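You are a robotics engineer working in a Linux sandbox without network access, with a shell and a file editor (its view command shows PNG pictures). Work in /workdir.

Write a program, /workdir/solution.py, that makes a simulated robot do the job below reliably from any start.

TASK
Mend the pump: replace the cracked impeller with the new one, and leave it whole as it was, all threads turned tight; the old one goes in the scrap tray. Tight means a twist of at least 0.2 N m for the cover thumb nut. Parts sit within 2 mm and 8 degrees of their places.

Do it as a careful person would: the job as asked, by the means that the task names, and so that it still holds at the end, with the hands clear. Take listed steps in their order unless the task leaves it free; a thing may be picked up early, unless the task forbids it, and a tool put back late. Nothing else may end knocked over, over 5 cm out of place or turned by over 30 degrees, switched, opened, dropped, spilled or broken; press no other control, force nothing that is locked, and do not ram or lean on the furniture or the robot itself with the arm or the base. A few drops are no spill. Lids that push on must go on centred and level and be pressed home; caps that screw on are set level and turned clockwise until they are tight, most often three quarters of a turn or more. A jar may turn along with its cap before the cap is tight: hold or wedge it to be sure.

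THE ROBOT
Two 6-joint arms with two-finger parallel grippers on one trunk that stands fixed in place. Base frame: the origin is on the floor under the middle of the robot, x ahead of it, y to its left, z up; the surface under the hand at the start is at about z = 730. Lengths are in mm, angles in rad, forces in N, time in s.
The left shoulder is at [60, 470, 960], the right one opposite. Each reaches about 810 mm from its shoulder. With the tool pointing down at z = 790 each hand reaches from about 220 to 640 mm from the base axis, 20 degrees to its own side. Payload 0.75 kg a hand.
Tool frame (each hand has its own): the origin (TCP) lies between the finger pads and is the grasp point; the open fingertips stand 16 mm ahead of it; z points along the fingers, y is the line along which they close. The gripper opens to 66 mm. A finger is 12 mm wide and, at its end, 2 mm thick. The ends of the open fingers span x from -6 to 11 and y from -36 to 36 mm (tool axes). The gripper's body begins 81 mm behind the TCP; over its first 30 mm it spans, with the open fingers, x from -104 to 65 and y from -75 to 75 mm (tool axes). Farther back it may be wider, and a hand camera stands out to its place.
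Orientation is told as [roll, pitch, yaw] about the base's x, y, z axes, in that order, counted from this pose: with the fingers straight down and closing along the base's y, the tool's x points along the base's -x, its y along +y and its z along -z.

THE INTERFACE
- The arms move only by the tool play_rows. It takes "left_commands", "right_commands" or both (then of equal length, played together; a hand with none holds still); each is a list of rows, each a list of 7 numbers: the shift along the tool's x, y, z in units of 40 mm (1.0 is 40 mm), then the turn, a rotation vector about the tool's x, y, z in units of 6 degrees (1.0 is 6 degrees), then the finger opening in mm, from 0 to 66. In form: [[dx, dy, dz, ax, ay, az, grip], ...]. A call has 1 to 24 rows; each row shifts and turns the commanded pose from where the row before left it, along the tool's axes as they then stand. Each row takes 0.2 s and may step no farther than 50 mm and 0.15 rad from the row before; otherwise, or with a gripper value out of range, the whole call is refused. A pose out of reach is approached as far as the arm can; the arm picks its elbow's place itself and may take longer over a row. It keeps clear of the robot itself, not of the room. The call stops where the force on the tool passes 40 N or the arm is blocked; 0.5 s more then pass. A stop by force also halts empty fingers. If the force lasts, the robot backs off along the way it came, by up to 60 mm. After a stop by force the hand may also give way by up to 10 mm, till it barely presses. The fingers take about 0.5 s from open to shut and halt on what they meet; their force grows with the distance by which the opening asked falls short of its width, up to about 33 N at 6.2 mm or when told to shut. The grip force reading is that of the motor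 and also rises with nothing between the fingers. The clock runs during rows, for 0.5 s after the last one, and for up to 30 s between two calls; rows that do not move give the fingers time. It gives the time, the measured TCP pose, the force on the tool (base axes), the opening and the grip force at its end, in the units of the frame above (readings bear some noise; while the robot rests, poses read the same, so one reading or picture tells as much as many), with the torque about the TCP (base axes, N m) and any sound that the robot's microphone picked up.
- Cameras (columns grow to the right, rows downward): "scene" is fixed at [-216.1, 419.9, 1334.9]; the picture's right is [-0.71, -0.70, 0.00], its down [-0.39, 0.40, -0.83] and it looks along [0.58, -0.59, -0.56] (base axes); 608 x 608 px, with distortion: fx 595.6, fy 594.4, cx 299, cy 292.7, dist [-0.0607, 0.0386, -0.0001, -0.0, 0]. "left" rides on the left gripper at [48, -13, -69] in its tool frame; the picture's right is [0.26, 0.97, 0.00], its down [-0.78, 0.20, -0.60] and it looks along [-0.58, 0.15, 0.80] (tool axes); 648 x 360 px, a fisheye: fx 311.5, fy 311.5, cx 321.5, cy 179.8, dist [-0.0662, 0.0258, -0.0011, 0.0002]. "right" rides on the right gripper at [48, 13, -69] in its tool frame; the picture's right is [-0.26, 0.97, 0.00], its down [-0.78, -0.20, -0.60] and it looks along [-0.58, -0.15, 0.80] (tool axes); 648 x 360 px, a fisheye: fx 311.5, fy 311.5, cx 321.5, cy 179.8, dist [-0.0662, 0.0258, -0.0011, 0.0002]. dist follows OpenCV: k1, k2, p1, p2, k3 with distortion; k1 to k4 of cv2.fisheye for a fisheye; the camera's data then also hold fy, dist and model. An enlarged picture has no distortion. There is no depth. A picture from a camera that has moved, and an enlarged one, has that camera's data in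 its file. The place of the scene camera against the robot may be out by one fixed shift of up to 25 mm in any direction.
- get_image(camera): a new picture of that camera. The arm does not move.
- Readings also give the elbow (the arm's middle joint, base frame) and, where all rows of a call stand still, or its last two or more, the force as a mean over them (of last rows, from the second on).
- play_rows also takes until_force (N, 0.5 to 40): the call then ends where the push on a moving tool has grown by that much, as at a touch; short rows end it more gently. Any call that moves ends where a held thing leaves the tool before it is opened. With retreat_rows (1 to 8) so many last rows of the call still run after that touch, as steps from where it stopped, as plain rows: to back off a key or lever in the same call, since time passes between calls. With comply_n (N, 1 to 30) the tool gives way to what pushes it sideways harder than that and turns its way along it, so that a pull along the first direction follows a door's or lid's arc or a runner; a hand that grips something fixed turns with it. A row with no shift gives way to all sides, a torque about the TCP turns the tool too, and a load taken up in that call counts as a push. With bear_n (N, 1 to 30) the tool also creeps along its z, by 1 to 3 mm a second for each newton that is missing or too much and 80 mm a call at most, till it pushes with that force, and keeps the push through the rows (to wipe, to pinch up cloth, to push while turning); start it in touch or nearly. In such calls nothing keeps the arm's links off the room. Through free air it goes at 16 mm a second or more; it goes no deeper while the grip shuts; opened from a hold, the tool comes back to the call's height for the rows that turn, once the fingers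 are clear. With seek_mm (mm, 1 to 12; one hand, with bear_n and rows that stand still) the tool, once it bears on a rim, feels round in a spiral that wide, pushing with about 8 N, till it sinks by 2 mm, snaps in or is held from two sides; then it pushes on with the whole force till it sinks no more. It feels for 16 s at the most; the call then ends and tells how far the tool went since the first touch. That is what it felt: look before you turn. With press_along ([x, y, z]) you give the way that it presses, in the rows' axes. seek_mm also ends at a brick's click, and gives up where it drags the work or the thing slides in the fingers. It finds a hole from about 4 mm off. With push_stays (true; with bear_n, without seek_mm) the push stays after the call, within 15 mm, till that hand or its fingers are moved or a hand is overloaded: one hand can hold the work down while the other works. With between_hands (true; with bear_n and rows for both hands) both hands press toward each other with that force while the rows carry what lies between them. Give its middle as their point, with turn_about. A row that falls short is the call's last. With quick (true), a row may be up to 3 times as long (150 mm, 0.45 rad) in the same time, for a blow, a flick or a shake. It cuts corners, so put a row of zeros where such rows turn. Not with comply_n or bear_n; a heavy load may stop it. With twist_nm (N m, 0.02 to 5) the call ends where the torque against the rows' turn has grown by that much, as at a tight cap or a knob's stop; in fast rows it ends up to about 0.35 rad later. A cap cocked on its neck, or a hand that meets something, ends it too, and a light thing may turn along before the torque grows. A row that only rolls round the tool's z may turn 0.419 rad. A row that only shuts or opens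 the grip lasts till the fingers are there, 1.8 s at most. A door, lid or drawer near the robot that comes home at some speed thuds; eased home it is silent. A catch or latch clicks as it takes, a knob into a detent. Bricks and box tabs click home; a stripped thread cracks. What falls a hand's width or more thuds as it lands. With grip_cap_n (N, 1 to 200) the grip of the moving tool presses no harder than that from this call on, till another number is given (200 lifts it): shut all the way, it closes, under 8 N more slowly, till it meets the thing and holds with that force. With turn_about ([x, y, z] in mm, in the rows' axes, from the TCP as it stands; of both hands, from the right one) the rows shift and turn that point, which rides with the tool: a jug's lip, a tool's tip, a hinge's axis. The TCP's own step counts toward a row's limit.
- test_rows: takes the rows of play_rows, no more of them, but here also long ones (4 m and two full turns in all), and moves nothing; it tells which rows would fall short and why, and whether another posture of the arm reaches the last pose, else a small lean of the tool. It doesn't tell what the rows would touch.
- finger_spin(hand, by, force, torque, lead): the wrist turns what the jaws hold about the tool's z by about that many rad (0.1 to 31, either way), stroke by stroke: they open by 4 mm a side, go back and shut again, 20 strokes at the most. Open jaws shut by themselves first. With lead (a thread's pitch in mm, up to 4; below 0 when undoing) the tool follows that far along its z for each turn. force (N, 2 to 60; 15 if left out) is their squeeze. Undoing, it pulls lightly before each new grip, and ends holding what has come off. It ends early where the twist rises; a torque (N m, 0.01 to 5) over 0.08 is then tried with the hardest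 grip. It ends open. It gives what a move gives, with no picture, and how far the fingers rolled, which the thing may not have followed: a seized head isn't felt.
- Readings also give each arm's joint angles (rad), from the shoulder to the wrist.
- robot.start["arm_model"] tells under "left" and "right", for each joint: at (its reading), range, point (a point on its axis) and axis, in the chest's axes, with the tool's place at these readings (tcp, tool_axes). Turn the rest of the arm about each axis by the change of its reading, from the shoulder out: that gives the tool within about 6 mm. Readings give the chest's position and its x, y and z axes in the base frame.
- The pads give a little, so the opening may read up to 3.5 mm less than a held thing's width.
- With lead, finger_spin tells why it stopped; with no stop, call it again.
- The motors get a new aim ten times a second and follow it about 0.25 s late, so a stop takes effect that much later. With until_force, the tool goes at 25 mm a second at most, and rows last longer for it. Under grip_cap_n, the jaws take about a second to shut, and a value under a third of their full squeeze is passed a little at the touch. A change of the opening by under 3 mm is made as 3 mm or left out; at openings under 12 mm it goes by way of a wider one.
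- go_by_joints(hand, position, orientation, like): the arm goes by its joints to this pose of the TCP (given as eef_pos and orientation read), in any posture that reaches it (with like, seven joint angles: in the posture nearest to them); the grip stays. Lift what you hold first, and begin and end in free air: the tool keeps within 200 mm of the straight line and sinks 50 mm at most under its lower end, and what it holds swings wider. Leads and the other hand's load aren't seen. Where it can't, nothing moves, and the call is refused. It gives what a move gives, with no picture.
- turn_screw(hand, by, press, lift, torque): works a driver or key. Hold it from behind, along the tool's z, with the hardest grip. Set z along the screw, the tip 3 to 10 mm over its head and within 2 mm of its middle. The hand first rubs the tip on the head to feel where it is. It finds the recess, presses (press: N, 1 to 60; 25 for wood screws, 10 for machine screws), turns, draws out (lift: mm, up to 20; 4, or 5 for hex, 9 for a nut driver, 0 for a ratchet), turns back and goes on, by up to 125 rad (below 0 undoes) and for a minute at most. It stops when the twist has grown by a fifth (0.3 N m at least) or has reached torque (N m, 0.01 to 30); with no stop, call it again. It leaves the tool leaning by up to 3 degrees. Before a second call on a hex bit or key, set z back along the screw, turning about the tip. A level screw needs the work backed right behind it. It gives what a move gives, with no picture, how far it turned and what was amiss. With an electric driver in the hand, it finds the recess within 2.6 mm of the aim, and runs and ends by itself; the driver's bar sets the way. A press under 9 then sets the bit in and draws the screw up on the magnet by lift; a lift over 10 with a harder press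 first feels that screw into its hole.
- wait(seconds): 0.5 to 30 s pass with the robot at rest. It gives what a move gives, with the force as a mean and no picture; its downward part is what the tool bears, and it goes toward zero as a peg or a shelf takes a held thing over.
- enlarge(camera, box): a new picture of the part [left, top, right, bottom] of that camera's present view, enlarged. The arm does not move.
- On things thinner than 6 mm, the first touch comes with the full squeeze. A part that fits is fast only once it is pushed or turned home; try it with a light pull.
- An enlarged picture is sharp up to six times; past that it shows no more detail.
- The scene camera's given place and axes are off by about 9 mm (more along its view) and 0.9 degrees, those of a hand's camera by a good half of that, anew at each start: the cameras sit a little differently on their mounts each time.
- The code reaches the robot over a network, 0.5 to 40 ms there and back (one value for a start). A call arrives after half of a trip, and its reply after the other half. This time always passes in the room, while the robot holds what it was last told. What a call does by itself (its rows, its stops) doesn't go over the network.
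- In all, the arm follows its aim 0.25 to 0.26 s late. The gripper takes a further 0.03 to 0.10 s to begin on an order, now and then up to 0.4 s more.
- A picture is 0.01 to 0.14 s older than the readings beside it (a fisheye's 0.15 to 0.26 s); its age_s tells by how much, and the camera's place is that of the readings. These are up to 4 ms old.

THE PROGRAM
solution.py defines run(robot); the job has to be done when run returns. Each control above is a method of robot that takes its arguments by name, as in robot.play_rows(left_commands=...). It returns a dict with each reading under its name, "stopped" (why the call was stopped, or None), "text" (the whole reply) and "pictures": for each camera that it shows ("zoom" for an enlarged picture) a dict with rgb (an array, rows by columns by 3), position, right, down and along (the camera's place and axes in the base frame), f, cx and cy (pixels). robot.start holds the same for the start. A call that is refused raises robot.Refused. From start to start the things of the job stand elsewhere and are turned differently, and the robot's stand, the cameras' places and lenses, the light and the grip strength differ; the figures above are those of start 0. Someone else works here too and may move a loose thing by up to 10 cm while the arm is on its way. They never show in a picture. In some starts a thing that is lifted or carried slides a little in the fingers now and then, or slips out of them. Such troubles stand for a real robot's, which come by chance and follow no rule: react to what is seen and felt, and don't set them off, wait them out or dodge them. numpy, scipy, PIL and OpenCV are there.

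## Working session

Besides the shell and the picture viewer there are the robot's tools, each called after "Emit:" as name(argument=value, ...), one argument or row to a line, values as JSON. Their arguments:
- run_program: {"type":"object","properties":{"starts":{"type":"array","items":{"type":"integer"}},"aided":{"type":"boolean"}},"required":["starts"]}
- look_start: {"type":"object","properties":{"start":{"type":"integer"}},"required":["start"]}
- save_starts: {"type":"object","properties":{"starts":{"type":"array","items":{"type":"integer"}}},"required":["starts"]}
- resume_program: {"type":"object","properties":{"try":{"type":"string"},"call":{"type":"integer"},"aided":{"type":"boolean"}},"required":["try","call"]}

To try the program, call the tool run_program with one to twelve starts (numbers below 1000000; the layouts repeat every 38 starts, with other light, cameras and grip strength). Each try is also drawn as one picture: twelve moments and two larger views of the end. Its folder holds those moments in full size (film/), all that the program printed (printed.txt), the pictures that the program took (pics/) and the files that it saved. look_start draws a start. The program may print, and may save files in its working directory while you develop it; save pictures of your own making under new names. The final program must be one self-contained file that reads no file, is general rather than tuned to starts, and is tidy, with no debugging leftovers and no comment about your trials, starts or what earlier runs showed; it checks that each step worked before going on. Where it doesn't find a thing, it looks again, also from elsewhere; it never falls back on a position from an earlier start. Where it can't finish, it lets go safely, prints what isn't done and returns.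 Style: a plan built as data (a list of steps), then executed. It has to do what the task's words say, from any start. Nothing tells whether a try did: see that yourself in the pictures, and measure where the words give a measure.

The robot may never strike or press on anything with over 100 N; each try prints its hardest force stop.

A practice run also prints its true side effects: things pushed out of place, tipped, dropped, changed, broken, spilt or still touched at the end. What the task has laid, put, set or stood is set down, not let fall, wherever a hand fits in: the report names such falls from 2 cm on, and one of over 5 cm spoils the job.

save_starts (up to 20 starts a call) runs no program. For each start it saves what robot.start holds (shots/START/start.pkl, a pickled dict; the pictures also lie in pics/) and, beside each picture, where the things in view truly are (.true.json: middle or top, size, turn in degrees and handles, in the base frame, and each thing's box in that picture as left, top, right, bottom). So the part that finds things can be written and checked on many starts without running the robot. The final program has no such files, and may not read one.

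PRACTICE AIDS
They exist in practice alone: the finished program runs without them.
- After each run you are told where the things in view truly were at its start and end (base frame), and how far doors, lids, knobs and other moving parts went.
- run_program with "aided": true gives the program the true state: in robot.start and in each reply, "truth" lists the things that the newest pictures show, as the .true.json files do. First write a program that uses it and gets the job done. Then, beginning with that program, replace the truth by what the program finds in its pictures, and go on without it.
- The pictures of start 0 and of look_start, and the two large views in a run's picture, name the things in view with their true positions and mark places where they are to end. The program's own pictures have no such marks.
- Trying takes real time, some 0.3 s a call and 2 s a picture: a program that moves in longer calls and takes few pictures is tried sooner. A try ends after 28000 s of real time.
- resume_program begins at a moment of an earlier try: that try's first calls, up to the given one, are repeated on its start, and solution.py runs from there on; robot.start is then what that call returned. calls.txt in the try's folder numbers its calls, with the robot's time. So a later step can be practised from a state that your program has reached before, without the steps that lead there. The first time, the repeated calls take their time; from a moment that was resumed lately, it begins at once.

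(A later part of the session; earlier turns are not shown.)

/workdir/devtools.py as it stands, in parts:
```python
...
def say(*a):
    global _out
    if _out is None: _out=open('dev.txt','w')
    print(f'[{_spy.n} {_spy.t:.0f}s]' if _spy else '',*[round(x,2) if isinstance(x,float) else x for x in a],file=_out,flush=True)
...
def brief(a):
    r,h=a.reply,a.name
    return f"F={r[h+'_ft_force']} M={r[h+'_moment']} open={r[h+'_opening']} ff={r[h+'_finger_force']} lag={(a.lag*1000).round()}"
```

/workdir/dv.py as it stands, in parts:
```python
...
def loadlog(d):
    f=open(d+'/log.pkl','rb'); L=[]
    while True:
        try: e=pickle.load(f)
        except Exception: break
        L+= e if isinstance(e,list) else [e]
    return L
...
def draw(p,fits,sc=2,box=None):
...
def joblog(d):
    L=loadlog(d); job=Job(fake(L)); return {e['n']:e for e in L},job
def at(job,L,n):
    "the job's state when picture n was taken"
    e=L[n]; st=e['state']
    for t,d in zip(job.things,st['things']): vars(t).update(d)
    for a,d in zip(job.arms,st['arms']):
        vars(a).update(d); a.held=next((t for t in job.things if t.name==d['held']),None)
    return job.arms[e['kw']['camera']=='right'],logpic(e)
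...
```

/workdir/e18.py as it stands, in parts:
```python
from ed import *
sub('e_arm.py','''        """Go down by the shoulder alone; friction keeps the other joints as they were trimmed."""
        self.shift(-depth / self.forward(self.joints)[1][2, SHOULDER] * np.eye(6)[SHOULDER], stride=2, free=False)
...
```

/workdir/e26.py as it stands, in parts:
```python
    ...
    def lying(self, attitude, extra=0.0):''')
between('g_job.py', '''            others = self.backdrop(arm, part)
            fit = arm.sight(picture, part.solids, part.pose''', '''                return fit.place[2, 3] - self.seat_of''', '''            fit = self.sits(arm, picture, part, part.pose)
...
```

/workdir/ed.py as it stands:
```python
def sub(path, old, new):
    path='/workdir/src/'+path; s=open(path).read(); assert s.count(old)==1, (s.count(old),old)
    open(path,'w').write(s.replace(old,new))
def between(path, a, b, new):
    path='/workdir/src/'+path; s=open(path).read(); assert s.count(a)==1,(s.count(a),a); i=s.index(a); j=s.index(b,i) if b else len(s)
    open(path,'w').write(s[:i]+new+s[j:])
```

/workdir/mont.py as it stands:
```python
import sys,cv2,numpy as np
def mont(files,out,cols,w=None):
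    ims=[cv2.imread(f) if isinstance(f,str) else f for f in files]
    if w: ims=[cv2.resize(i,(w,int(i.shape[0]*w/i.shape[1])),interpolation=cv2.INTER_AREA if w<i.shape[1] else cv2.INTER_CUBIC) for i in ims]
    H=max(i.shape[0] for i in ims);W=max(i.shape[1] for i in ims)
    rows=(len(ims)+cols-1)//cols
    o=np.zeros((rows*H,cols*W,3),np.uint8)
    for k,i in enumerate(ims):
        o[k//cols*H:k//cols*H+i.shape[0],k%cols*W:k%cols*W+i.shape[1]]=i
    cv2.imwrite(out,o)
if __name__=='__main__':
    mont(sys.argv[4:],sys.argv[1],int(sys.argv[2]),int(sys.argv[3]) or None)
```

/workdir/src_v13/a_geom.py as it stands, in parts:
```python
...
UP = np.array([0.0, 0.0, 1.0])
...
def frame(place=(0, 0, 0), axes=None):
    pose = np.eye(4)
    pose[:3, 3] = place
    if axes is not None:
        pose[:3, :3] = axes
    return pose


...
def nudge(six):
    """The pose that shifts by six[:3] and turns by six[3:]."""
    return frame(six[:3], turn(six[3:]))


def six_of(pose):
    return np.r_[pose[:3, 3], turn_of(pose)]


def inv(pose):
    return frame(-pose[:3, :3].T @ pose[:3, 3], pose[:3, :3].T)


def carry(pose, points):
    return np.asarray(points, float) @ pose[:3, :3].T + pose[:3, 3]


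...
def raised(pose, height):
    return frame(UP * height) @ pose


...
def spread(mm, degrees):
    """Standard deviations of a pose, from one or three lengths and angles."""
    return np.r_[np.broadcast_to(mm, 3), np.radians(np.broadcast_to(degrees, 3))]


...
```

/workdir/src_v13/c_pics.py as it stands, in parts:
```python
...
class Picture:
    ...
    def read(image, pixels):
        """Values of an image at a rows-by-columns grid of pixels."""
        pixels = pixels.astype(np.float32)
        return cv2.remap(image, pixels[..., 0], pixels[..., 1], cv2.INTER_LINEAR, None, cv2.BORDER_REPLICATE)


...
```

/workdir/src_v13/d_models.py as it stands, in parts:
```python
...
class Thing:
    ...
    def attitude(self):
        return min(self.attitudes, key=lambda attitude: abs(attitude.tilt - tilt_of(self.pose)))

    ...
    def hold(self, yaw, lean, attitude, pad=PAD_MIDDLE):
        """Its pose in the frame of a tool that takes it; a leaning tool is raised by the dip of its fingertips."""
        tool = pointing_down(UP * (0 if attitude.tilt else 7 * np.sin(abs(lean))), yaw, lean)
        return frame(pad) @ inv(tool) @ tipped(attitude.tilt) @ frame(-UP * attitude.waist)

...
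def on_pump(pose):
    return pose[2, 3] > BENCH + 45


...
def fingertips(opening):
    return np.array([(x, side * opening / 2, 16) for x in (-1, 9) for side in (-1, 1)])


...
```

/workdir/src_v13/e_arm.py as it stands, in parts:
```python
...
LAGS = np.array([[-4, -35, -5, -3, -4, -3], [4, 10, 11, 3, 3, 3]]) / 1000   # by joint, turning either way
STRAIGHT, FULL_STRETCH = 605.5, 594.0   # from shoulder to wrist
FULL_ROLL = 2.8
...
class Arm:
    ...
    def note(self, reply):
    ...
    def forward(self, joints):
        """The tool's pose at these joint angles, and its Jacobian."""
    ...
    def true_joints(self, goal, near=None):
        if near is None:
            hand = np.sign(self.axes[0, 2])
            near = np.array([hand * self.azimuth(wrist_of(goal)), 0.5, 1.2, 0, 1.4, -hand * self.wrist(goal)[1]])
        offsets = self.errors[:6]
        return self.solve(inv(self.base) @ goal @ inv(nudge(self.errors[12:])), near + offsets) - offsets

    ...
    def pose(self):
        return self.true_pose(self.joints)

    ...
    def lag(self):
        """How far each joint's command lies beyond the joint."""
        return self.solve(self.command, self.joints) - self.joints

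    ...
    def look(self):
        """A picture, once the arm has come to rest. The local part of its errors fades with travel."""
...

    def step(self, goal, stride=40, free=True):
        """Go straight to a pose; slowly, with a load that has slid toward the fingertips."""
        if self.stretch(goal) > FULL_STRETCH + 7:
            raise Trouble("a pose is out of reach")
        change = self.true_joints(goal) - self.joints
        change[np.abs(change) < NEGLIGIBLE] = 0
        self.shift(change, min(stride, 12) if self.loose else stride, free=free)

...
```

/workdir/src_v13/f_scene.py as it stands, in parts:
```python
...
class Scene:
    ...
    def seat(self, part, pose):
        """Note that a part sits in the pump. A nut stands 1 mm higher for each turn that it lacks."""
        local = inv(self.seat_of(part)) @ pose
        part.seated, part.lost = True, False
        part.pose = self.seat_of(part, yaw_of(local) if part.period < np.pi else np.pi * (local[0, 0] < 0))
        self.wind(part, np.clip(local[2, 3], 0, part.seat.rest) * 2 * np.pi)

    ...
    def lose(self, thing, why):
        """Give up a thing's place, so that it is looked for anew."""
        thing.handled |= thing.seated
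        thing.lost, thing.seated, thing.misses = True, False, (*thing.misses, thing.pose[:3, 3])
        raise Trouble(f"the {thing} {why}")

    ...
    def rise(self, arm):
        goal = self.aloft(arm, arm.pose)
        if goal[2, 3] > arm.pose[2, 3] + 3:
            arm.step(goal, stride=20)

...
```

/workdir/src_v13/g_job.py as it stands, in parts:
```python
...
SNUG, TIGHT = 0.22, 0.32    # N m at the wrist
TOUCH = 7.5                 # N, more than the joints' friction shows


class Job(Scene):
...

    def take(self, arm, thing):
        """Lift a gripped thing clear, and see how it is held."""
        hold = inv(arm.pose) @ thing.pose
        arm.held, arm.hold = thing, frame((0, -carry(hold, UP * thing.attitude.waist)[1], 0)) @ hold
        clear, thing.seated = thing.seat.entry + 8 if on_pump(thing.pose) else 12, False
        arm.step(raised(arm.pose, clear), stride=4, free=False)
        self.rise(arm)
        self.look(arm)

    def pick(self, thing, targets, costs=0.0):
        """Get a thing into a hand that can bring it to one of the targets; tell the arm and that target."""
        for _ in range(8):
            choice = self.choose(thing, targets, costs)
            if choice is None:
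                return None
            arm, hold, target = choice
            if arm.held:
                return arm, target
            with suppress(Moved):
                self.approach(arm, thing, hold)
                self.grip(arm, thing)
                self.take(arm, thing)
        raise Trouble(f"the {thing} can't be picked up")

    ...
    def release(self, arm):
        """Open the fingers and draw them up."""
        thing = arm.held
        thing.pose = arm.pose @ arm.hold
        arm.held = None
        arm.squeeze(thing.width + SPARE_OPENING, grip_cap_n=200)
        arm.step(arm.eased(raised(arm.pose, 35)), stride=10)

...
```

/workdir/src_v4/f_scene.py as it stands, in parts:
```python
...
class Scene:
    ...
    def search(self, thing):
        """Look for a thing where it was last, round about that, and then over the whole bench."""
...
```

View /workdir/runs/051_start252/film.png

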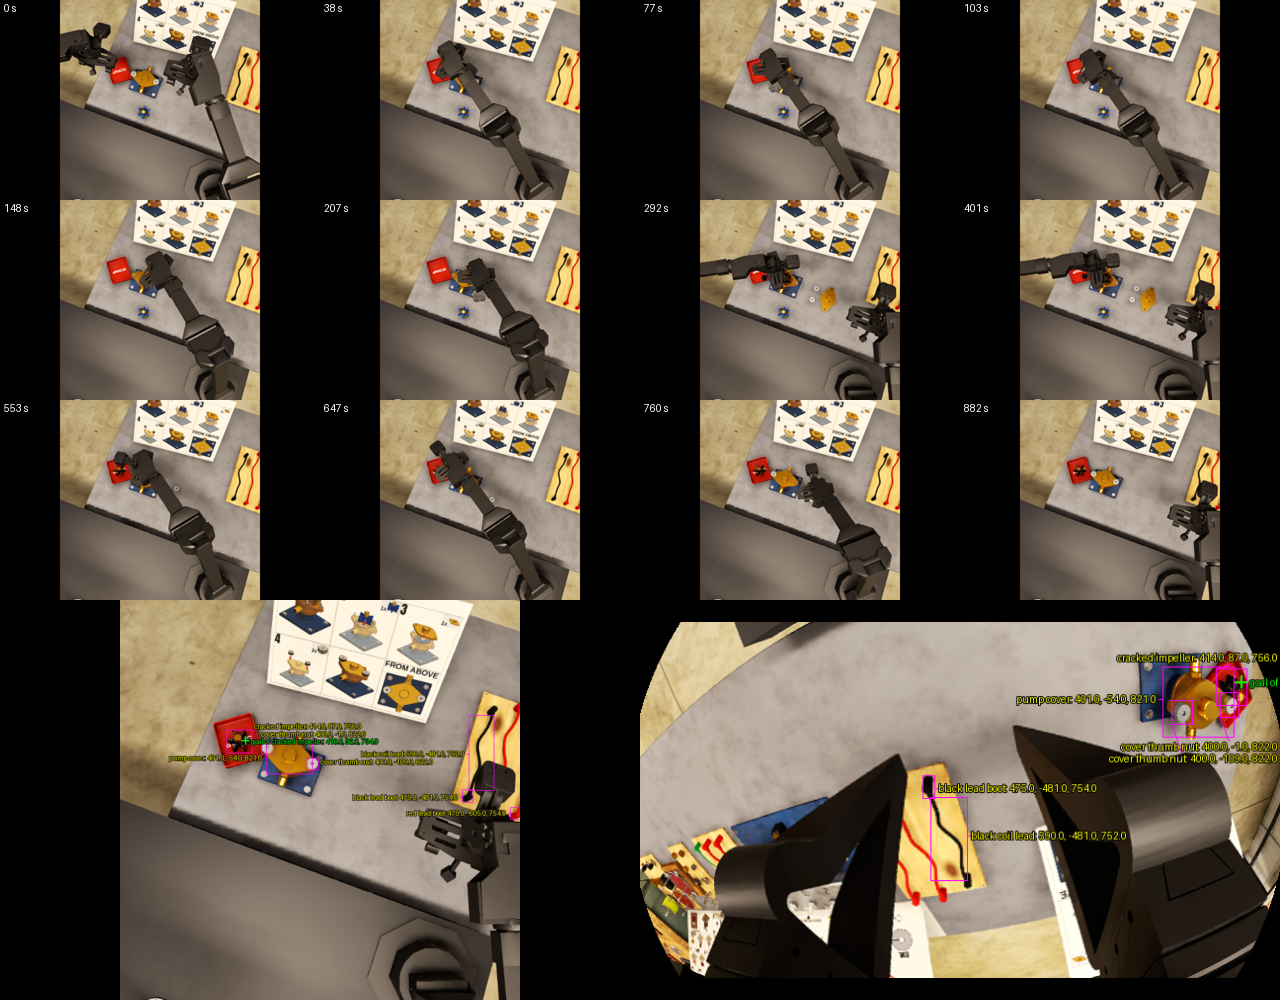

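```bash
cd /workdir && cat > t60.py <<'EOF'
from dv import *
run=sys.argv[1]; L,job=joblog('runs/'+run); h=sys.argv[2]
for rng in sys.argv[3:]:
    a,b=map(int,rng.split('-'))
    for n in range(a,b+1):
        e=L[n]; r=e['r']
        if h+'_eef_pos' not in r: continue
        rows=e['kw'].get(h+'_commands')
        print(n,e['name'],len(rows) if rows else '',np.array(r[h+'_eef_pos']),np.degrees(r[h+'_orientation']).round(1),'F',r[h+'_ft_force'],'M',r[h+'_moment'],'open',r[h+'_opening'],(np.sum(rows,0)[:6]*[40,40,40,6,6,6]).round(1) if rows else '')
    print()
EOF
python t60.py 051_start252 left 168-176 190-194 210-223 237-249; grep -n "settled" runs/051_start252/dev.txt | awk -F'[][ ]' '$2>165 && $2<245'
```

```text
169 play_rows 5 [395.5 -59.3 833.6] [  3.3 -20.2 -64.9] F [-1.2, 0.6, 2.2] M [0.24, 0.08, 0.04] open 33.9 [ 6.2 -1.9 19.1  0.1 -0.1 -0. ]
170 play_rows 3 [398.  -58.5 831.2] [  3.5 -20.6 -64.5] F [1.9, -1.1, 2.8] M [0.27, 0.1, 0.0] open 33.9 [ 1.1  2.5  1.9 -0.3 -0.2 -0.4]
171 play_rows 2 [398.2 -58.4 831.1] [  3.7 -20.6 -64.5] F [-0.8, 3.0, -0.6] M [-0.23, -0.07, -0.02] open 16.1 [ -7.1  -1.8 -10.   -0.   -0.9   0.4]
172 play_rows 12 [396.6 -55.8 836.3] [  3.6 -19.1 -64.7] F [11.2, -15.5, -28.4] M [-0.65, -0.31, -0.03] open 16.4 [-19.1   3.1 -44.   -0.2  -1.   -0.1]
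173 play_rows 5 [393.5 -48.2 851.2] [  3.3 -15.1 -64.3] F [4.6, -4.6, -33.1] M [-0.32, -0.25, -0.02] open 16.4 [ -5.5   1.4 -28.5   0.1   1.5  -0.1]
174 wait  [393.5 -47.8 852. ] [  3.3 -15.  -64.3] F [5.0, -6.0, -27.9] M [-0.3, -0.23, 0.05] open 16.4 
176 play_rows 8 [390.5 -48.9 888.4] [  2.9 -14.3 -64.1] F [-1.8, 3.1, -0.2] M [-0.13, -0.02, 0.02] open 0.0 [  5.8  -0.1 -14.4   0.3   3.8  -0.1]

191 play_rows 5 [389.2 -65.2 839.3] [  3.1 -21.3 -64.9] F [1.3, -2.2, 11.5] M [0.34, 0.11, 0.05] open 33.9 [ 7.8 -1.4 20.5 -0.  -0.2  0.1]
192 play_rows 3 [389.7 -64.8 838.3] [  3.1 -21.5 -65. ] F [-1.1, -5.3, 15.9] M [0.44, 0.03, 0.09] open 33.2 [ 4.8  8.2  5.4 -0.3  0.6 -0.6]
193 play_rows 3 [390.3 -65.  842. ] [  2.8 -21.4 -64.3] F [-13.3, 7.3, 19.3] M [0.06, -0.24, 0.07] open 32.9 [ 1.8  8.1  2.3 -0.4  0.5 -0.9]
194 play_rows 2 [387.  -66.6 842.2] [  2.6 -21.3 -64.6] F [0.4, -0.9, 0.8] M [0.07, -0.01, -0.03] open 0.0 [-14.3 -24.1 -21.3   1.2  -2.3   1.5]

211 play_rows 5 [392.1 -61.3 830.1] [  3.  -19.9 -64.1] F [0.0, -0.1, 2.1] M [0.25, 0.12, 0.0] open 33.9 [ 6.7 -4.8 20.5  0.3 -0.1  1. ]
212 play_rows 3 [396.1 -59.4 830.2] [  3.2 -20.  -64.2] F [-3.0, 4.3, 2.0] M [0.2, 0.13, 0.02] open 33.9 [-4.3  6.7 -5.1 -0.5 -0.2 -0.1]
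213 play_rows 3 [399.5 -59.4 833.2] [  3.6 -20.2 -64. ] F [-6.6, 11.8, 0.1] M [-0.23, -0.1, 0.03] open 33.9 [-1.7  2.3 -2.2 -0.2 -0.1 -0.5]
214 play_rows 3 [399.  -59.4 831.7] [  3.2 -20.3 -63.8] F [3.6, -6.5, 0.5] M [0.22, 0.09, -0.01] open 33.9 [-2.1 -0.5 -4.9  0.2 -1.  -0.3]
215 play_rows 3 [397.5 -57.  826.2] [  3.2 -20.  -63.8] F [7.5, -11.7, 1.4] M [0.17, 0.19, -0.01] open 33.9 [ 1.2 -0.4 -0.8 -0.1 -0.1  0.2]
216 play_rows 3 [396.5 -55.5 826. ] [  3.2 -19.5 -63.7] F [-2.2, 4.1, -2.5] M [-0.22, -0.11, 0.02] open 33.9 [-3.3  0.2 -5.  -0.   0.1  0. ]
217 play_rows 3 [398.1 -57.7 831.7] [  3.2 -19.8 -63.7] F [-2.6, 3.7, -1.9] M [0.0, -0.05, -0.02] open 33.9 [-3.4  0.1 -2.9  0.1 -0.4  0.1]
218 play_rows 2 [398.3 -58.5 832. ] [  3.5 -20.  -63.8] F [-1.4, 2.3, 1.8] M [-0.03, 0.04, -0.03] open 16.1 [ 7.6 -1.3 10.8  0.1  1.1  0. ]
219 play_rows 12 [397.  -55.9 839.5] [  3.3 -18.4 -63.7] F [6.6, -9.5, -21.6] M [-0.59, -0.4, 0.02] open 16.4 [-18.5   3.2 -42.5  -0.2  -1.   -0.1]
220 play_rows 5 [394.2 -49.2 850.9] [  3.1 -15.  -63.6] F [6.5, -8.5, -34.5] M [-0.43, -0.3, 0.0] open 16.4 [ -5.5   1.6 -28.5   0.1   1.6  -0.1]
221 wait  [394.3 -49.1 851.8] [  3.1 -14.9 -63.6] F [5.3, -8.7, -29.0] M [-0.36, -0.26, 0.02] open 16.4 
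223 play_rows 8 [392.4 -47.5 885.6] [  3.2 -13.8 -63.5] F [-1.0, 2.1, -0.1] M [-0.13, -0.01, -0.01] open 0.0 [  5.9   0.1 -12.5   0.3   3.5  -0.1]

238 play_rows 5 [392.8 -61.8 830.4] [  3.2 -20.4 -65.2] F [1.1, -2.0, 3.0] M [0.23, 0.1, 0.03] open 33.9 [ 7.2 -3.1 21.4  0.4 -0.1  0. ]
239 play_rows 3 [396.2 -58.8 829.5] [  3.1 -20.1 -65.2] F [-4.8, 7.9, 1.1] M [-0.17, -0.15, 0.01] open 33.9 [-1.8  5.3 -3.7 -0.1  0.1 -0.3]
240 play_rows 3 [397.  -58.  830.1] [  3.1 -19.9 -64.9] F [-7.3, 11.2, 0.7] M [-0.18, -0.17, 0.0] open 33.9 [-1.8  1.7 -2.1 -0.2 -0.1 -0.5]
241 play_rows 3 [400.  -58.1 832.9] [  3.4 -20.1 -64.6] F [-5.8, 8.9, 1.0] M [-0.15, -0.06, 0.02] open 33.9 [-0.6  0.7 -0.7 -0.1 -0.  -0.1]
242 play_rows 3 [399.  -57.2 829.9] [  3.2 -20.  -64.6] F [1.6, -3.9, 2.5] M [0.26, 0.13, 0.0] open 33.9 [ 2.8 -2.1  3.   0.2  0.2  0.2]
243 play_rows 3 [398.1 -57.8 830.9] [  3.1 -19.9 -64.7] F [-7.1, 11.0, 0.2] M [-0.22, -0.16, 0.0] open 33.9 [-1.8 -0.8 -2.3  0.  -0.   0.2]
244 play_rows 2 [398.  -57.7 830.8] [  3.  -19.9 -64.7] F [2.6, -2.9, 2.3] M [0.23, 0.05, -0.03] open 16.1 [-1.3  0.9 -2.8  0.  -0.4 -0.3]
245 play_rows 12 [396.5 -54.9 836.3] [  2.6 -18.2 -64.5] F [5.9, -6.8, -27.7] M [-0.52, -0.37, 0.03] open 16.4 [-17.4   2.8 -42.4  -0.2  -0.8  -0.3]
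246 play_rows 5 [395.4 -53.2 878.9] [  2.3 -16.5 -64. ] F [0.1, 0.7, -5.5] M [-0.15, -0.17, -0.05] open 16.4 [ -5.    0.4 -28.7   0.3   1.7  -0.2]
247 wait  [395.4 -53.5 879.7] [  2.3 -16.5 -64. ] F [0.4, -0.6, -4.5] M [-0.17, -0.18, -0.03] open 16.4 
249 play_rows 4 [394.6 -52.1 888.7] [  2.2 -15.8 -64. ] F [-0.5, -0.6, -4.6] M [-0.21, -0.14, -0.06] open 16.4 [ -1.9   0.4 -10.5   0.1   1.   -0. ]

136:[170 298s]    settled 1 [-0.34  0.66 -0.16] [-0.03  0.21  0.15]
153:[193 336s]    settled 2 [  7.38   7.5  -10.74] [ 0.92 -0.02  0.3 ]
166:[217 372s]    settled 6 [-0.19 -0.07 -0.7 ] [-0.61 -0.4  -0.07]
183:[243 412s]    settled 5 [-0.28 -0.05  0.11] [-0.44 -0.42 -0.1 ]
```

```bash
cd /workdir && for d in runs/04[3-7]_* runs/039_* runs/05*; do [ -f $d/dev.txt ] && echo "$d $(grep -m1 'choose cracked' $d/dev.txt | sed 's/.*leans//' ) $(grep -m1 'grip cracked' $d/dev.txt | cut -d' ' -f6-8,12) $(grep -m1 'hold cracked' $d/dev.txt | cut -d' ' -f2,7- | cut -c1-100)"; done
```

```text
runs/043_start105 ', array([0., 0.])) F=[-3.3, 3.3, 0.6] open=16.4 307s] 0.78/215 waist [ 3.7  0.  11.7] change [-0.1 -0.9  0.1] (437.0,139.3,843.2 y-0.0 t0.4)  open 1
runs/043_start111 ', array([0., 0.])) F=[2.7, -2.5, -0.2] open=16.2 323s] 0.87/194 waist [ 2.6  0.  10.6] change [ 0.  -1.2 -0.1] (340.7,94.3,841.5 y0.1 t0.6)  open 16.
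runs/043_start76 ', array([0., 0.])) F=[1.2, -3.0, 2.2] open=16.0 313s] 0.86/201 waist [ 2.2 -0.   9.9] change [ 0.1 -0.3 -0.2] (348.1,51.7,841.4 y0.1 t1.2)  open 16.
runs/043_start81 ', array([0.36, 0.36])) F=[-1.0, 1.8, 1.9] open=16.5 420s] 0.81/202 waist [ 2.3  0.1 11. ] change [ 0.1 -1.7 -0.2] (450.5,0.0,830.7 y-0.3 t0.8)  open 16.
runs/043_start83 [201 334s] choose cracked impeller inf None F=[-1.3, -2.0, 0.3] open=16.1 352s] 0.81/212 waist [ 2.8 -0.1 11.4] change [-0.1 -0.8 -1.9] (443.9,-108.9,841.6 y2.0 t0.7)  open 1
runs/043_start84 ', array([0.12, 0.12])) F=[-6.0, 5.7, 0.3] open=16.4 539s] 0.86/220 waist [ 3.   0.1 11.4] change [-0.2 -0.6  0.1] (495.0,96.2,837.4 y0.3 t1.1)  open 16.
runs/043_start88 ', array([0., 0.])) F=[0.2, 1.0, -0.2] open=16.4 296s] 0.82/213 waist [ 2.1 -0.  11.9] change [-0.3 -0.4 -0.2] (345.1,147.0,843.2 y0.4 t0.6)  open 16
runs/043_start99 ', array([0., 0.])) F=[-0.8, 1.7, 0.7] open=16.1 308s] 0.86/197 waist [ 2.6  0.  10.7] change [-0.1 -0.3 -0.1] (352.2,99.0,844.8 y0.0 t0.1)  open 16.
runs/044_start76   
runs/045_start76   
runs/046_start76   
runs/047_start76   
runs/039_start10 ', array([0., 0.])) F=[-0.8, 1.4, 0.0] open=16.0 309s] 0.82/202 waist [ 2.8 -0.  11.3] change [ 0.2 -0.2 -0.1] (345.1,55.9,838.7 y0.1 t1.5)  open 16.
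runs/039_start15 ', array([0.12, 0.12])) F=[-0.1, 1.6, 0.2] open=16.3 326s] 0.81/218 waist [ 3.   0.  11.6] change [ 0.3 -1.6 -0. ] (395.9,53.5,842.7 y-0.0 t0.7)  open 16
runs/039_start18 ', array([0.24, 0.24])) F=[-5.1, 6.6, 0.2] open=16.5 324s] 0.88/217 waist [ 3.8  0.1 13.8] change [ 0.5 -3.4  0.1] (445.1,-3.2,835.9 y0.1 t1.8)  open 16.
runs/039_start21 ', array([0., 0.])) F=[5.3, -6.3, 0.6] open=16.4 342s] 0.83/207 waist [ 2.7  0.  10.4] change [ 0.2 -0.4  0.3] (401.1,90.8,845.6 y0.1 t0.7)  open 16.
runs/039_start26 ', array([0., 0.])) F=[-4.8, 7.5, -1.0] open=16.0 323s] 0.82/188 waist [ 3.6  0.  12.5] change [ 0.  -4.   0.3] (388.2,46.7,834.7 y-0.6 t2.4)  open 16
runs/039_start28 ', array([0., 0.])) F=[-0.3, 1.2, 0.7] open=16.3 309s] 0.76/203 waist [ 3.1  0.1 11.2] change [-0.1 -0.3  0.1] (400.9,92.4,841.1 y0.1 t0.1)  open 16.
runs/039_start32 ', array([0.24, 0.24])) F=[3.1, -4.0, 2.1] open=16.2 401s] 0.84/190 waist [ 2.8 -0.  11. ] change [-0.2 -2.2 -0. ] (394.6,-0.8,837.9 y-0.1 t0.2)  open 16
runs/039_start33 ', array([0., 0.])) F=[-3.8, 3.4, 1.4] open=16.3 417s] 0.88/200 waist [ 3.4  0.  11.5] change [ 0.3 -0.1 -0.2] (352.6,43.4,841.6 y0.1 t0.9)  open 16.
runs/050_start122 ', array([0.12, 0.12])) F=[-2.6, 2.7, -0.3] open=16.2 570s] 0.78/202 waist [ 2.8  0.  11.9] change [-0.1 -0.4  0.1] (501.9,97.8,841.9 y-0.0 t0.0) T(500,95
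runs/050_start200 ', array([0., 0.])) F=[-2.1, 2.1, -0.2] open=16.1 327s] 0.84/202 waist [ 3.6  0.1 11.4] change [ 0.1 -0.5 -0.3] (346.0,55.2,841.8 y0.4 t0.6) T(349,49,
runs/050_start215 ', array([0., 0.])) F=[-5.7, 6.8, -0.3] open=15.8 333s] 0.83/194 waist [2.2 0.  9.9] change [ 0.2 -0.1 -0.2] (350.5,48.7,843.5 y0.2 t1.1) T(349,49,865
runs/050_start226   
runs/051_start226 ', array([0., 0.])) F=[-1.1, 1.8, 0.0] open=16.2 334s] 0.72/197 waist [ 2.4  0.  11.4] change [-0.1 -0.6 -0.2] (350.6,48.8,839.6 y0.3 t1.2)  open 16.
runs/051_start230 ', array([0.12, 0.12])) F=[1.9, -3.2, 1.3] open=16.3 314s] 0.87/201 waist [ 2.7  0.1 12.4] change [ 0.2 -2.  -0.2] (398.3,-7.4,838.0 y0.1 t0.6)  open 16.
runs/051_start249 ', array([0., 0.])) F=[-5.9, 6.8, -0.2] open=16.3 335s] 0.80/199 waist [ 1.7 -0.  10.6] change [-0.1 -0.4  0.2] (396.2,96.5,843.8 y0.0 t0.8)  open 16.
runs/051_start252 ', array([0.36, 0.36])) F=[-0.8, 3.0, -0.6] open=16.1 305s] 0.67/116 waist [-1.3  0.  22.2] change [ -0.2 -13.8  -0.3] (393.9,-50.8,796.2 y-0.3 t8.2)  ope
runs/051_start264 ', array([0., 0.])) F=[-5.3, 8.3, 0.0] open=15.8 331s] 0.85/196 waist [ 1.9  0.  12. ] change [ 0.1 -0.6  0.1] (345.1,47.4,838.4 y-0.0 t1.1)  open 16
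runs/051_start303 ', array([0.12, 0.12])) F=[7.3, -9.7, 4.7] open=16.1 309s] 0.87/214 waist [ 3.8 -0.  13.6] change [-0.1 -1.1  0. ] (392.7,0.8,837.7 y-0.1 t0.5)  open 16.
```

```bash
cd /workdir && cat > t61.py <<'EOF'
from dv import *
for run in sys.argv[1:]:
    L,job=joblog('runs/'+run)
    for a in job.arms:
        h=a.name; X=[];Y=[]; a.note(L[0]['r']); a.command=a.reading
        for n in sorted(L)[1:]:
            e=L[n]; r=e['r']
            if h+'_eef_pos' not in r: continue
            rows=e['kw'].get(h+'_commands'); a.note(r)
            if rows:
                for row in rows: a.command=a.command@nudge(np.array(row[:6])*spread(40,6))
                if r['stopped'] or 'out of reach' in r['text']: a.command=a.reading; continue
                J=a.forward(a.joints)[1]
                tau=-J.T@np.r_[np.array(r[h+'_ft_force'])/1000,r[h+'_moment']]
                X.append(a.lag);Y.append(tau)
        X=np.array(X);Y=np.array(Y)
        if len(X)<20: continue
        print(run,h,len(X))
        for j in range(6):
            k,c=np.polyfit(X[:,j],Y[:,j],1); print(f'   j{j} K={k:.1f} c={c:.2f} corr={np.corrcoef(X[:,j],Y[:,j])[0,1]:.2f} lag[{X[:,j].min()*1e3:.0f},{X[:,j].max()*1e3:.0f}] tau[{Y[:,j].min():.2f},{Y[:,j].max():.2f}]')
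EOF
python t61.py 051_start252 051_start303; grep -n "left the tool" -B6 runs/048_start122/calls.txt | cut -c1-220 | head -30; grep -n "WRIST" src/a_geom.py | head -3
```

```text
051_start252 left 58
   j0 K=67.2 c=-0.15 corr=0.59 lag[-28,22] tau[-4.63,0.84]
   j1 K=182.2 c=-0.38 corr=0.86 lag[-83,45] tau[-19.61,10.65]
   j2 K=198.9 c=0.01 corr=0.75 lag[-37,18] tau[-9.46,6.42]
   j3 K=5.3 c=0.02 corr=0.23 lag[-20,10] tau[-0.95,0.23]
   j4 K=15.9 c=-0.11 corr=0.13 lag[-20,41] tau[-2.98,2.63]
   j5 K=0.3 c=0.00 corr=0.07 lag[-11,27] tau[-0.06,0.07]
051_start252 right 364
   j0 K=15.3 c=-0.03 corr=0.13 lag[-8,17] tau[-0.95,1.06]
   j1 K=39.6 c=0.96 corr=0.37 lag[-62,17] tau[-4.59,8.74]
   j2 K=124.6 c=-0.53 corr=0.47 lag[-24,36] tau[-4.92,6.10]
   j3 K=1.2 c=0.00 corr=0.06 lag[-24,9] tau[-0.37,0.52]
   j4 K=14.8 c=0.11 corr=0.07 lag[-18,20] tau[-3.65,3.87]
   j5 K=3.1 c=-0.01 corr=0.56 lag[-19,55] tau[-0.08,0.47]
051_start303 left 156
   j0 K=19.9 c=-0.01 corr=0.15 lag[-4,13] tau[-0.93,0.77]
   j1 K=48.5 c=0.49 corr=0.50 lag[-41,24] tau[-3.18,6.22]
   j2 K=132.9 c=-0.38 corr=0.42 lag[-11,19] tau[-3.96,4.40]
   j3 K=8.5 c=0.04 corr=0.20 lag[-13,6] tau[-0.33,0.35]
   j4 K=39.2 c=0.41 corr=0.20 lag[-35,7] tau[-3.58,2.89]
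   j5 K=5.4 c=-0.02 corr=0.69 lag[-38,21] tau[-0.47,0.09]
051_start303 right 247
   j0 K=40.0 c=-0.09 corr=0.27 lag[-4,11] tau[-0.97,0.89]
   j1 K=64.6 c=0.59 corr=0.53 lag[-50,23] tau[-4.73,9.63]
   j2 K=177.6 c=-0.13 corr=0.56 lag[-19,24] tau[-4.74,6.15]
   j3 K=5.1 c=-0.00 corr=0.18 lag[-14,16] tau[-0.34,0.44]
   j4 K=12.6 c=-0.05 corr=0.06 lag[-24,13] tau[-3.87,3.52]
   j5 K=3.9 c=-0.00 corr=0.52 lag[-13,36] tau[-0.09,0.40]
17:WRIST = 200.0               # how far the wrist is behind the TCP
105:    return tool[..., :3, 3] - WRIST * tool[..., :3, 2]
```

```bash
cd /workdir && cat > t62.py <<'EOF'
from dv import *
run=sys.argv[1]
L,job=joblog('runs/'+run)
a=job.arms[0]; h=a.name; a.note(L[0]['r']); a.command=a.reading
for n in sorted(L)[1:]:
    e=L[n]; r=e['r']
    if h+'_eef_pos' not in r: continue
    rows=e['kw'].get(h+'_commands'); a.note(r)
    if rows:
        for row in rows: a.command=a.command@nudge(np.array(row[:6])*spread(40,6))
        if r['stopped'] or 'out of reach' in r['text']: a.command=a.reading; continue
    if 163<=n<=175 or 190<=n<=194 or 210<=n<=222 or 243<=n<=250:
        J=a.forward(a.joints)[1]
        tau=-J.T@np.r_[np.array(r[h+'_ft_force'])/1000,r[h+'_moment']]
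        print(n,'q',(a.joints*1000).round(),'lag',(a.lag*1000).round(),'tau',tau.round(1), 'Jz',J[2].round() if n==171 else '')
print(at(job,L,175)[0].lags*1000)
print(L[172]['r']['text'][-300:])
EOF
python t62.py 051_start252; sed -n 340,352p runs/048_start122/calls.txt | cut -c1-200; cat runs/048_start122/printed.txt | head -5
```

```text
163 q [1013.  826.  950.  -29. 1007.  -80.] lag [  2.  13. -17.   8.  10. -11.] tau [ 0.2 -0.6 -2.9  0.  -2.3 -0. ] Jz 
164 q [1013.  827.  948.  -29. 1008.  -80.] lag [  2.  12. -15.   8.   8. -11.] tau [-0.9 -1.  -3.1 -0.2 -2.3  0. ] Jz 
166 q [1012.  853.  972.  -25.  959.  -96.] lag [-2.  9. -2.  5.  4. -5.] tau [-0.1  2.   1.7 -0.1  0.6 -0. ] Jz 
167 q [1012.  855.  971.  -25.  958.  -96.] lag [-2.  8. -2.  5.  5. -5.] tau [-0.4  1.6  1.4 -0.1  0.4 -0. ] Jz 
169 q [1011.  879.  978.  -19.  928. -104.] lag [  0.  10.   9.   2. -11.   3.] tau [-0.4  1.   0.2 -0.1 -0.3 -0. ] Jz 
170 q [1008.  880.  987.  -24.  911.  -97.] lag [-0.  9.  9.  3. -6.  2.] tau [0.6 1.7 1.3 0.2 0.3 0. ] Jz 
171 q [1009.  880.  987.  -30.  910.  -92.] lag [ 3. -5. -1.  9.  2. -6.] tau [ 0.6 -0.5 -0.8  0.1 -0.4 -0. ] Jz [  -0. -627. -358.   -4.  -71.    0.]
172 q [1009.  880.  964.  -29.  961.  -98.] lag [  3. -64. -25.   7.  41.  -0.] tau [  0.6 -14.6  -4.2   0.    2.4  -0. ] Jz 
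173 q [1008.  882.  894.  -31. 1098.  -97.] lag [  4. -83. -28.  10.  20.  -2.] tau [  0.8 -19.3  -9.5   0.1  -0.1   0. ] Jz 
174 q [1007.  881.  892.  -32. 1102.  -97.] lag [  4. -82. -26.  10.  16.  -1.] tau [  0.6 -16.   -7.3   0.1   0.4  -0. ] Jz 
191 q [1024.  866.  989.  -18.  912.  -92.] lag [-5. 25. 13. -3. -6. -2.] tau [ 0.   7.2  4.5  0.1  1.  -0. ] Jz 
192 q [1022.  865.  996.  -16.  904.  -96.] lag [-16.  35.   9.  -8.   2.   3.] tau [-2.2 10.1  6.4 -0.4  1.5 -0. ] Jz 
193 q [1021.  864.  983.  -15.  919.  -85.] lag [-28.  45.   9. -12.  -3.  -2.] tau [-4.6 10.7  3.5 -1.  -0.9  0. ] Jz 
194 q [1026.  863.  984.  -11.  921.  -89.] lag [ 5.  8. 10. -1. -4.  2.] tau [-0.1  0.6  0.5  0.   0.2  0. ] Jz 
211 q [1017.  889.  971.  -22.  933.  -83.] lag [ -0.  11.  18.  -3. -20.  -5.] tau [-0.   1.1  0.5  0.  -0.1  0. ] Jz 
212 q [1011.  889.  971.  -23.  930.  -91.] lag [ -1.  11.  -4. -10.  -1.   1.] tau [-0.1  0.3 -1.  -0.  -1.1 -0. ] Jz 
213 q [1008.  891.  958.  -31.  938.  -84.] lag [-2.  9. -0. -3. -0.  1.] tau [ 0.5 -1.4 -3.4  0.1 -2.3 -0. ] Jz 
214 q [1007.  890.  964.  -24.  931.  -86.] lag [ -1.  -9.  16.  -4. -14.   3.] tau [-0.3  1.   2.  -0.   1.2  0. ] Jz 
215 q [1007.  889.  985.  -25.  916.  -85.] lag [  0. -15.  10.  -6.  -8.   2.] tau [-0.   2.5  4.1 -0.   2.5 -0. ] Jz 
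216 q [1008.  888.  986.  -26.  926.  -83.] lag [  0. -14. -12.  -4.   6.   0.] tau [ 0.2 -1.9 -1.9  0.  -0.8 -0. ] Jz 
217 q [1007.  888.  965.  -25.  940.  -84.] lag [  1. -15.  -4.  -3.  -3.  -2.] tau [-0.1 -1.7 -1.9 -0.  -0.9  0. ] Jz 
218 q [1009.  888.  966.  -32.  935.  -80.] lag [-0.  2.  3.  1. -2. -5.] tau [ 0.   0.8 -0.1 -0.  -0.4  0. ] Jz 
219 q [1008.  888.  935.  -29.  995.  -83.] lag [  1. -52. -16.  -1.  25.  -1.] tau [  0.3 -11.4  -3.9   0.    1.5  -0. ] Jz 
220 q [1007.  892.  875.  -31. 1110.  -86.] lag [  1. -69. -37.   1.  31.   2.] tau [  0.5 -19.6  -8.8   0.    0.8  -0. ] Jz 
221 q [1007.  892.  872.  -31. 1114.  -87.] lag [  2. -69. -34.   1.  27.   2.] tau [ -0.1 -16.4  -7.1  -0.2   0.9  -0. ] Jz 
243 q [1004.  888.  969.  -14.  934. -109.] lag [ 2. 12. -5. -3.  5. -0.] tau [-0.  -1.3 -3.2 -0.  -2.2  0. ] Jz 
244 q [1004.  888.  970.  -12.  934. -112.] lag [ 1.  5. -1. -3.  1.  5.] tau [0.4 1.7 1.6 0.2 0.7 0.1] Jz 
245 q [1002.  889.  941.   -7.  991. -114.] lag [  2. -52. -21.  -8.  34.  11.] tau [  0.8 -15.5  -6.8   0.2   0.6  -0. ] Jz 
246 q [1003.  864.  839.   -8. 1149. -107.] lag [  2. -39.   2.  -4.  -2.   4.] tau [ 0.2 -3.2 -1.9  0.1 -0.2  0.1] Jz 
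247 q [1003.  865.  834.   -8. 1153. -107.] lag [  2. -40.   6.  -4.  -6.   4.] tau [-0.  -2.5 -1.2  0.1  0.1  0. ] Jz 
249 q [1003.  863.  806.   -7. 1195. -108.] lag [  2. -31. -18.  -5.  14.   5.] tau [-0.5 -2.6 -1.3 -0.1  0.   0.1] Jz 
250 q [1069.  627. 1176.  -45. 1344.  205.] lag [  1. -26.   4.  -1.   5.   1.] tau [-0.5  0.2  3.1 -0.1  2.6 -0. ] Jz 
[[  3.88 -21.22 -20.64   0.66   0.07  -5.12]
 [  4.09  10.35  -1.8    5.41  15.9    1.46]]
_finger_force: 0.0
right_joint angles: [0.386, -0.426, 0.0, 2.016, -0.037, 1.522, 0.41]
right_elbow: [-5.1, -496.2, 1258.1]
left joints allow a turn about the tool's z of: [2.967, -3.142]
chest position: [0.6, -0.6, 959.8]
chest axes: [[1.0, 0.0, -0.0007], [0.0, 1.0, 0.0006], [0.0007, -0.0006, 1.0]]
340 616.5 s get_image
341 624.9 s play_rows
342 627.4 s play_rows
343 628.5 s wait
344 628.5 s get_image
345 636.0 s play_rows
346 637.0 s wait
347 637.0 s get_image
348 643.3 s play_rows
349 644.3 s wait
350 644.4 s get_image
351 652.4 s play_rows
352 656.1 s play_rows
Trying to put the cracked impeller in the scrap tray: stopped in row 10 (left hand): the held thing left the tool; the commanded pose is now the measured one.
Trying to put the cracked impeller in the scrap tray: a pose is out of reach.
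Trying to put the cracked impeller in the scrap tray: a pose is out of reach.
Trying to put the cracked impeller in the scrap tray: a pose is out of reach.
Trying to put the cracked impeller in the scrap tray: a pose is out of reach.
```

```bash
cd /workdir && cat > t63.py <<'EOF'
from dv import *
import re
for d in sorted(glob.glob('runs/043_*')+glob.glob('runs/05[01]_*')):
    txt=open(d+'/dev.txt').read(); L=None; out=[d[5:]]
    for name in('cover','cracked impeller'):
        m=re.search(r'\[(\d+) \S+ grip '+name+' ',txt)
        if not m: continue
        L=L or {e['n']:e for e in loadlog(d)}; n=int(m[1]); h='left' if 'left_commands' in L[n]['kw'] else 'right'
        a,b=L[n]['r'],L[n+1]['r']; hold=re.search('hold '+name+r' \S+ waist (\[.*?\]) change (\[.*?\])',txt)
        out+=['|',name[:5],f"rise {b[h+'_eef_pos'][2]-a[h+'_eef_pos'][2]:.0f} Fz {b[h+'_ft_force'][2]:.0f}",hold[1],hold[2]]
    print(*out)
EOF
python t63.py
```

```text
043_start105 | cover rise 14 Fz -9 [ 2.7 -0.   9.2] [-0.2 -0.2 -0.3] | crack rise 30 Fz -6 [ 3.7  0.  11.7] [-0.1 -0.9  0.1]
043_start111 | cover rise 8 Fz -11 [ 2.8 -0.1 14.7] [-0.4 -6.5  0.3] | crack rise 31 Fz -6 [ 2.6  0.  10.6] [ 0.  -1.2 -0.1]
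043_start76 | cover rise 11 Fz -9 [ 2.8 -0.2 11.5] [-0.  -0.1 -0.6] | crack rise 31 Fz -5 [ 2.2 -0.   9.9] [ 0.1 -0.3 -0.2]
043_start81 | cover rise 10 Fz -8 [ 2.5 -0.1 10.7] [ 0.1  0.  -0.2] | crack rise 6 Fz -22 [ 2.3  0.1 11. ] [ 0.1 -1.7 -0.2]
043_start83 | cover rise 17 Fz -6 [ 1.6 -0.1  9.3] [-0.1 -0.3 -0.3] | crack rise 30 Fz -4 [ 2.8 -0.1 11.4] [-0.1 -0.8 -1.9]
043_start84 | cover rise 12 Fz -9 [ 2.9  0.1 11.7] [-0.6  0.1 -0.1] | crack rise 20 Fz -12 [ 3.   0.1 11.4] [-0.2 -0.6  0.1]
043_start88 | cover rise 21 Fz -8 [ 2.7  0.  11.6] [ 0.5 -0.3  0.7] | crack rise 33 Fz -5 [ 2.1 -0.  11.9] [-0.3 -0.4 -0.2]
043_start99 | cover rise 10 Fz -10 [ 2.7  0.  13.1] [-0.2 -4.8 -0.4] | crack rise 32 Fz -6 [ 2.6  0.  10.7] [-0.1 -0.3 -0.1]
050_start122 | cover rise 15 Fz -9 [ 2.4  0.  11.5] [-0.3 -0.3  0.1] | crack rise 31 Fz -6 [ 2.8  0.  11.9] [-0.1 -0.4  0.1]
050_start200 | cover rise 11 Fz -9 [ 3.4 -0.1 13.6] [ 0.  -6.5 -0.1] | crack rise 30 Fz -5 [ 3.6  0.1 11.4] [ 0.1 -0.5 -0.3]
050_start215 | cover rise 15 Fz -9 [ 2.4 -0.1 13.1] [-0.3 -2.5 -0.4] | crack rise 31 Fz -5 [2.2 0.  9.9] [ 0.2 -0.1 -0.2]
050_start226
051_start226 | cover rise 12 Fz -8 [ 2.8 -0.  13.5] [-0.1 -1.2 -0.5] | crack rise 27 Fz -5 [ 2.4  0.  11.4] [-0.1 -0.6 -0.2]
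051_start230 | cover rise 17 Fz -6 [ 3.2 -0.1 11.9] [-0.1 -0.  -0.2] | crack rise 22 Fz -10 [ 2.7  0.1 12.4] [ 0.2 -2.  -0.2]
051_start249 | cover rise 14 Fz -9 [ 3.9 -0.1 11.5] [-0.2 -0.  -0.4] | crack rise 33 Fz -4 [ 1.7 -0.  10.6] [-0.1 -0.4  0.2]
051_start252 | cover rise 15 Fz -10 [ 3.6 -0.1 11.3] [ 0.  -0.6 -0. ] | crack rise 5 Fz -28 [-1.3  0.  22.2] [ -0.2 -13.8  -0.3]
051_start264 | cover rise 11 Fz -10 [ 1.8  0.1 12.8] [-0.6 -8.5 -0.7] | crack rise 23 Fz -10 [ 1.9  0.  12. ] [ 0.1 -0.6  0.1]
051_start303 | cover rise 13 Fz -10 [ 2.7 -0.1 11.5] [ 0.  -0.7 -0.4] | crack rise 26 Fz -6 [ 3.8 -0.  13.6] [-0.1 -1.1  0. ]
```

```bash
cd /workdir && cat > e28.py <<'EOF'
from ed import *
sub('e_arm.py','''STRAIGHT, FULL_STRETCH''','''STIFFNESS = np.array([300, 300, 300, 60, 60, 60]) * 1000.0                  # N mm per rad
STRAIGHT, FULL_STRETCH''')
sub('e_arm.py','''    def step(self, goal, stride=40, free=True):
        """Go straight to a pose; slowly, with a load that has slid toward the fingertips."""
''','''    def step(self, goal, stride=40, free=True, pull=0.0):
        """Go straight to a pose, pulling up by so many N; slowly, with a load that has slid toward the fingertips."""
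''')
sub('e_arm.py','''        change = self.true_joints(goal) - self.joints
        change[np''','''        change = self.true_joints(goal) - self.joints + pull * self.forward(self.joints)[1][2] / STIFFNESS
        change[np''')
between('g_job.py','''    def take(self''','''    def pick(self''','''    def draw(self, arm, height):
        """Pull the held part up its guide in short steps, so that it doesn't cant; harder where it sticks."""
        start, risen, pull = arm.pose, 0.0, 0.0
        for _ in range(25):
            arm.step(raised(start, risen + 7), stride=3.5, free=False, pull=pull)
            gain = arm.pose[2, 3] - start[2, 3] - risen
            risen, pull = risen + gain, np.clip(pull + 4 - gain, 0, HARDEST_PULL)
            say('  draw', risen, pull, six_of(frame(-start[:3, 3]) @ arm.pose @ inv(start) @ frame(start[:3, 3])) / spread(1, 1), brief(arm))  #D
            if risen > height:
                return
        part = arm.held
        self.release(arm)
        self.lose(part, "sticks on its guide")

    def take(self, arm, thing):
        """Lift a gripped thing clear, and see how it is held."""
        hold = inv(arm.pose) @ thing.pose
        arm.held, arm.hold = thing, frame((0, -carry(hold, UP * thing.attitude.waist)[1], 0)) @ hold
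        guided, thing.seated = thing.seated and thing not in self.nuts, False
        if guided:
            self.draw(arm, thing.seat.entry + 1)
        clear = thing.seat.entry + 8 if on_pump(thing.pose) and not guided else 12
        arm.step(raised(arm.pose, clear), stride=4, free=False)
        self.rise(arm)
        self.look(arm)

''')
sub('g_job.py','''TOUCH = 7.5                 # N, more than the joints' friction shows
''','''TOUCH = 7.5                 # N, more than the joints' friction shows
HARDEST_PULL = 24.0         # N
''')
EOF
python e28.py && ls runs/051_start252/state*.pkl && python build.py dev 051_start252 160 steps=1
```

```text
runs/051_start252/state136.pkl
runs/051_start252/state160.pkl
runs/051_start252/state17.pkl
runs/051_start252/state262.pkl
runs/051_start252/state304.pkl
runs/051_start252/state357.pkl
runs/051_start252/state489.pkl
runs/051_start252/state574.pkl
runs/051_start252/state575.pkl
runs/051_start252/state75.pkl
1888 lines
```

Emit:
resume_program(
  try="051_start252",
  call=160,
  aided=true,
)

```text
start 252: the program ran to its end; ended at 356 s after 41 calls; force stops 0; side effects: none; picture: runs/052_start252/film.png
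truly, at the start (base frame, mm): new impeller middle [260.0, -98.0, 752.0], turned -46.0 degrees; pump cover middle [400.0, -55.0, 821.0], turned -90.0 degrees; cover thumb nut middle [400.0, -1.0, 822.0], turned -90.0 degrees; cover thumb nut middle [400.0, -109.0, 822.0], turned -90.0 degrees; pump scrap top [415.0, 92.0, 734.0], turned 127.0 degrees; scrap tray middle [415.0, 92.0, 741.0], turned 127.0 degrees; black lead boot middle [475.0, -481.0, 754.0], turned 0.0 degrees
truly, at the end (base frame, mm): new impeller middle [260.0, -98.0, 752.0], turned -46.0 degrees; pump cover middle [397.0, -277.0, 741.0], turned 179.0 degrees; cover thumb nut middle [424.0, -206.0, 737.0], turned 162.0 degrees; cover thumb nut middle [366.0, -204.0, 737.0], turned 130.0 degrees; cracked impeller middle [415.0, 90.0, 756.0], turned -53.0 degrees; pump scrap top [415.0, 92.0, 734.0], turned 127.0 degrees; scrap tray middle [415.0, 92.0, 741.0], turned 127.0 degrees; leaflet middle [714.0, -114.0, 856.0], turned -85.0 degrees; black lead boot middle [475.0, -481.0, 754.0], turned 0.0 degrees; red lead boot middle [475.0, -543.0, 754.0], turned 0.0 degrees; red lead boot middle [475.0, -605.0, 754.0], turned 0.0 degrees; black coil lead middle [590.0, -481.0, 752.0]
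The pump is mended.
```

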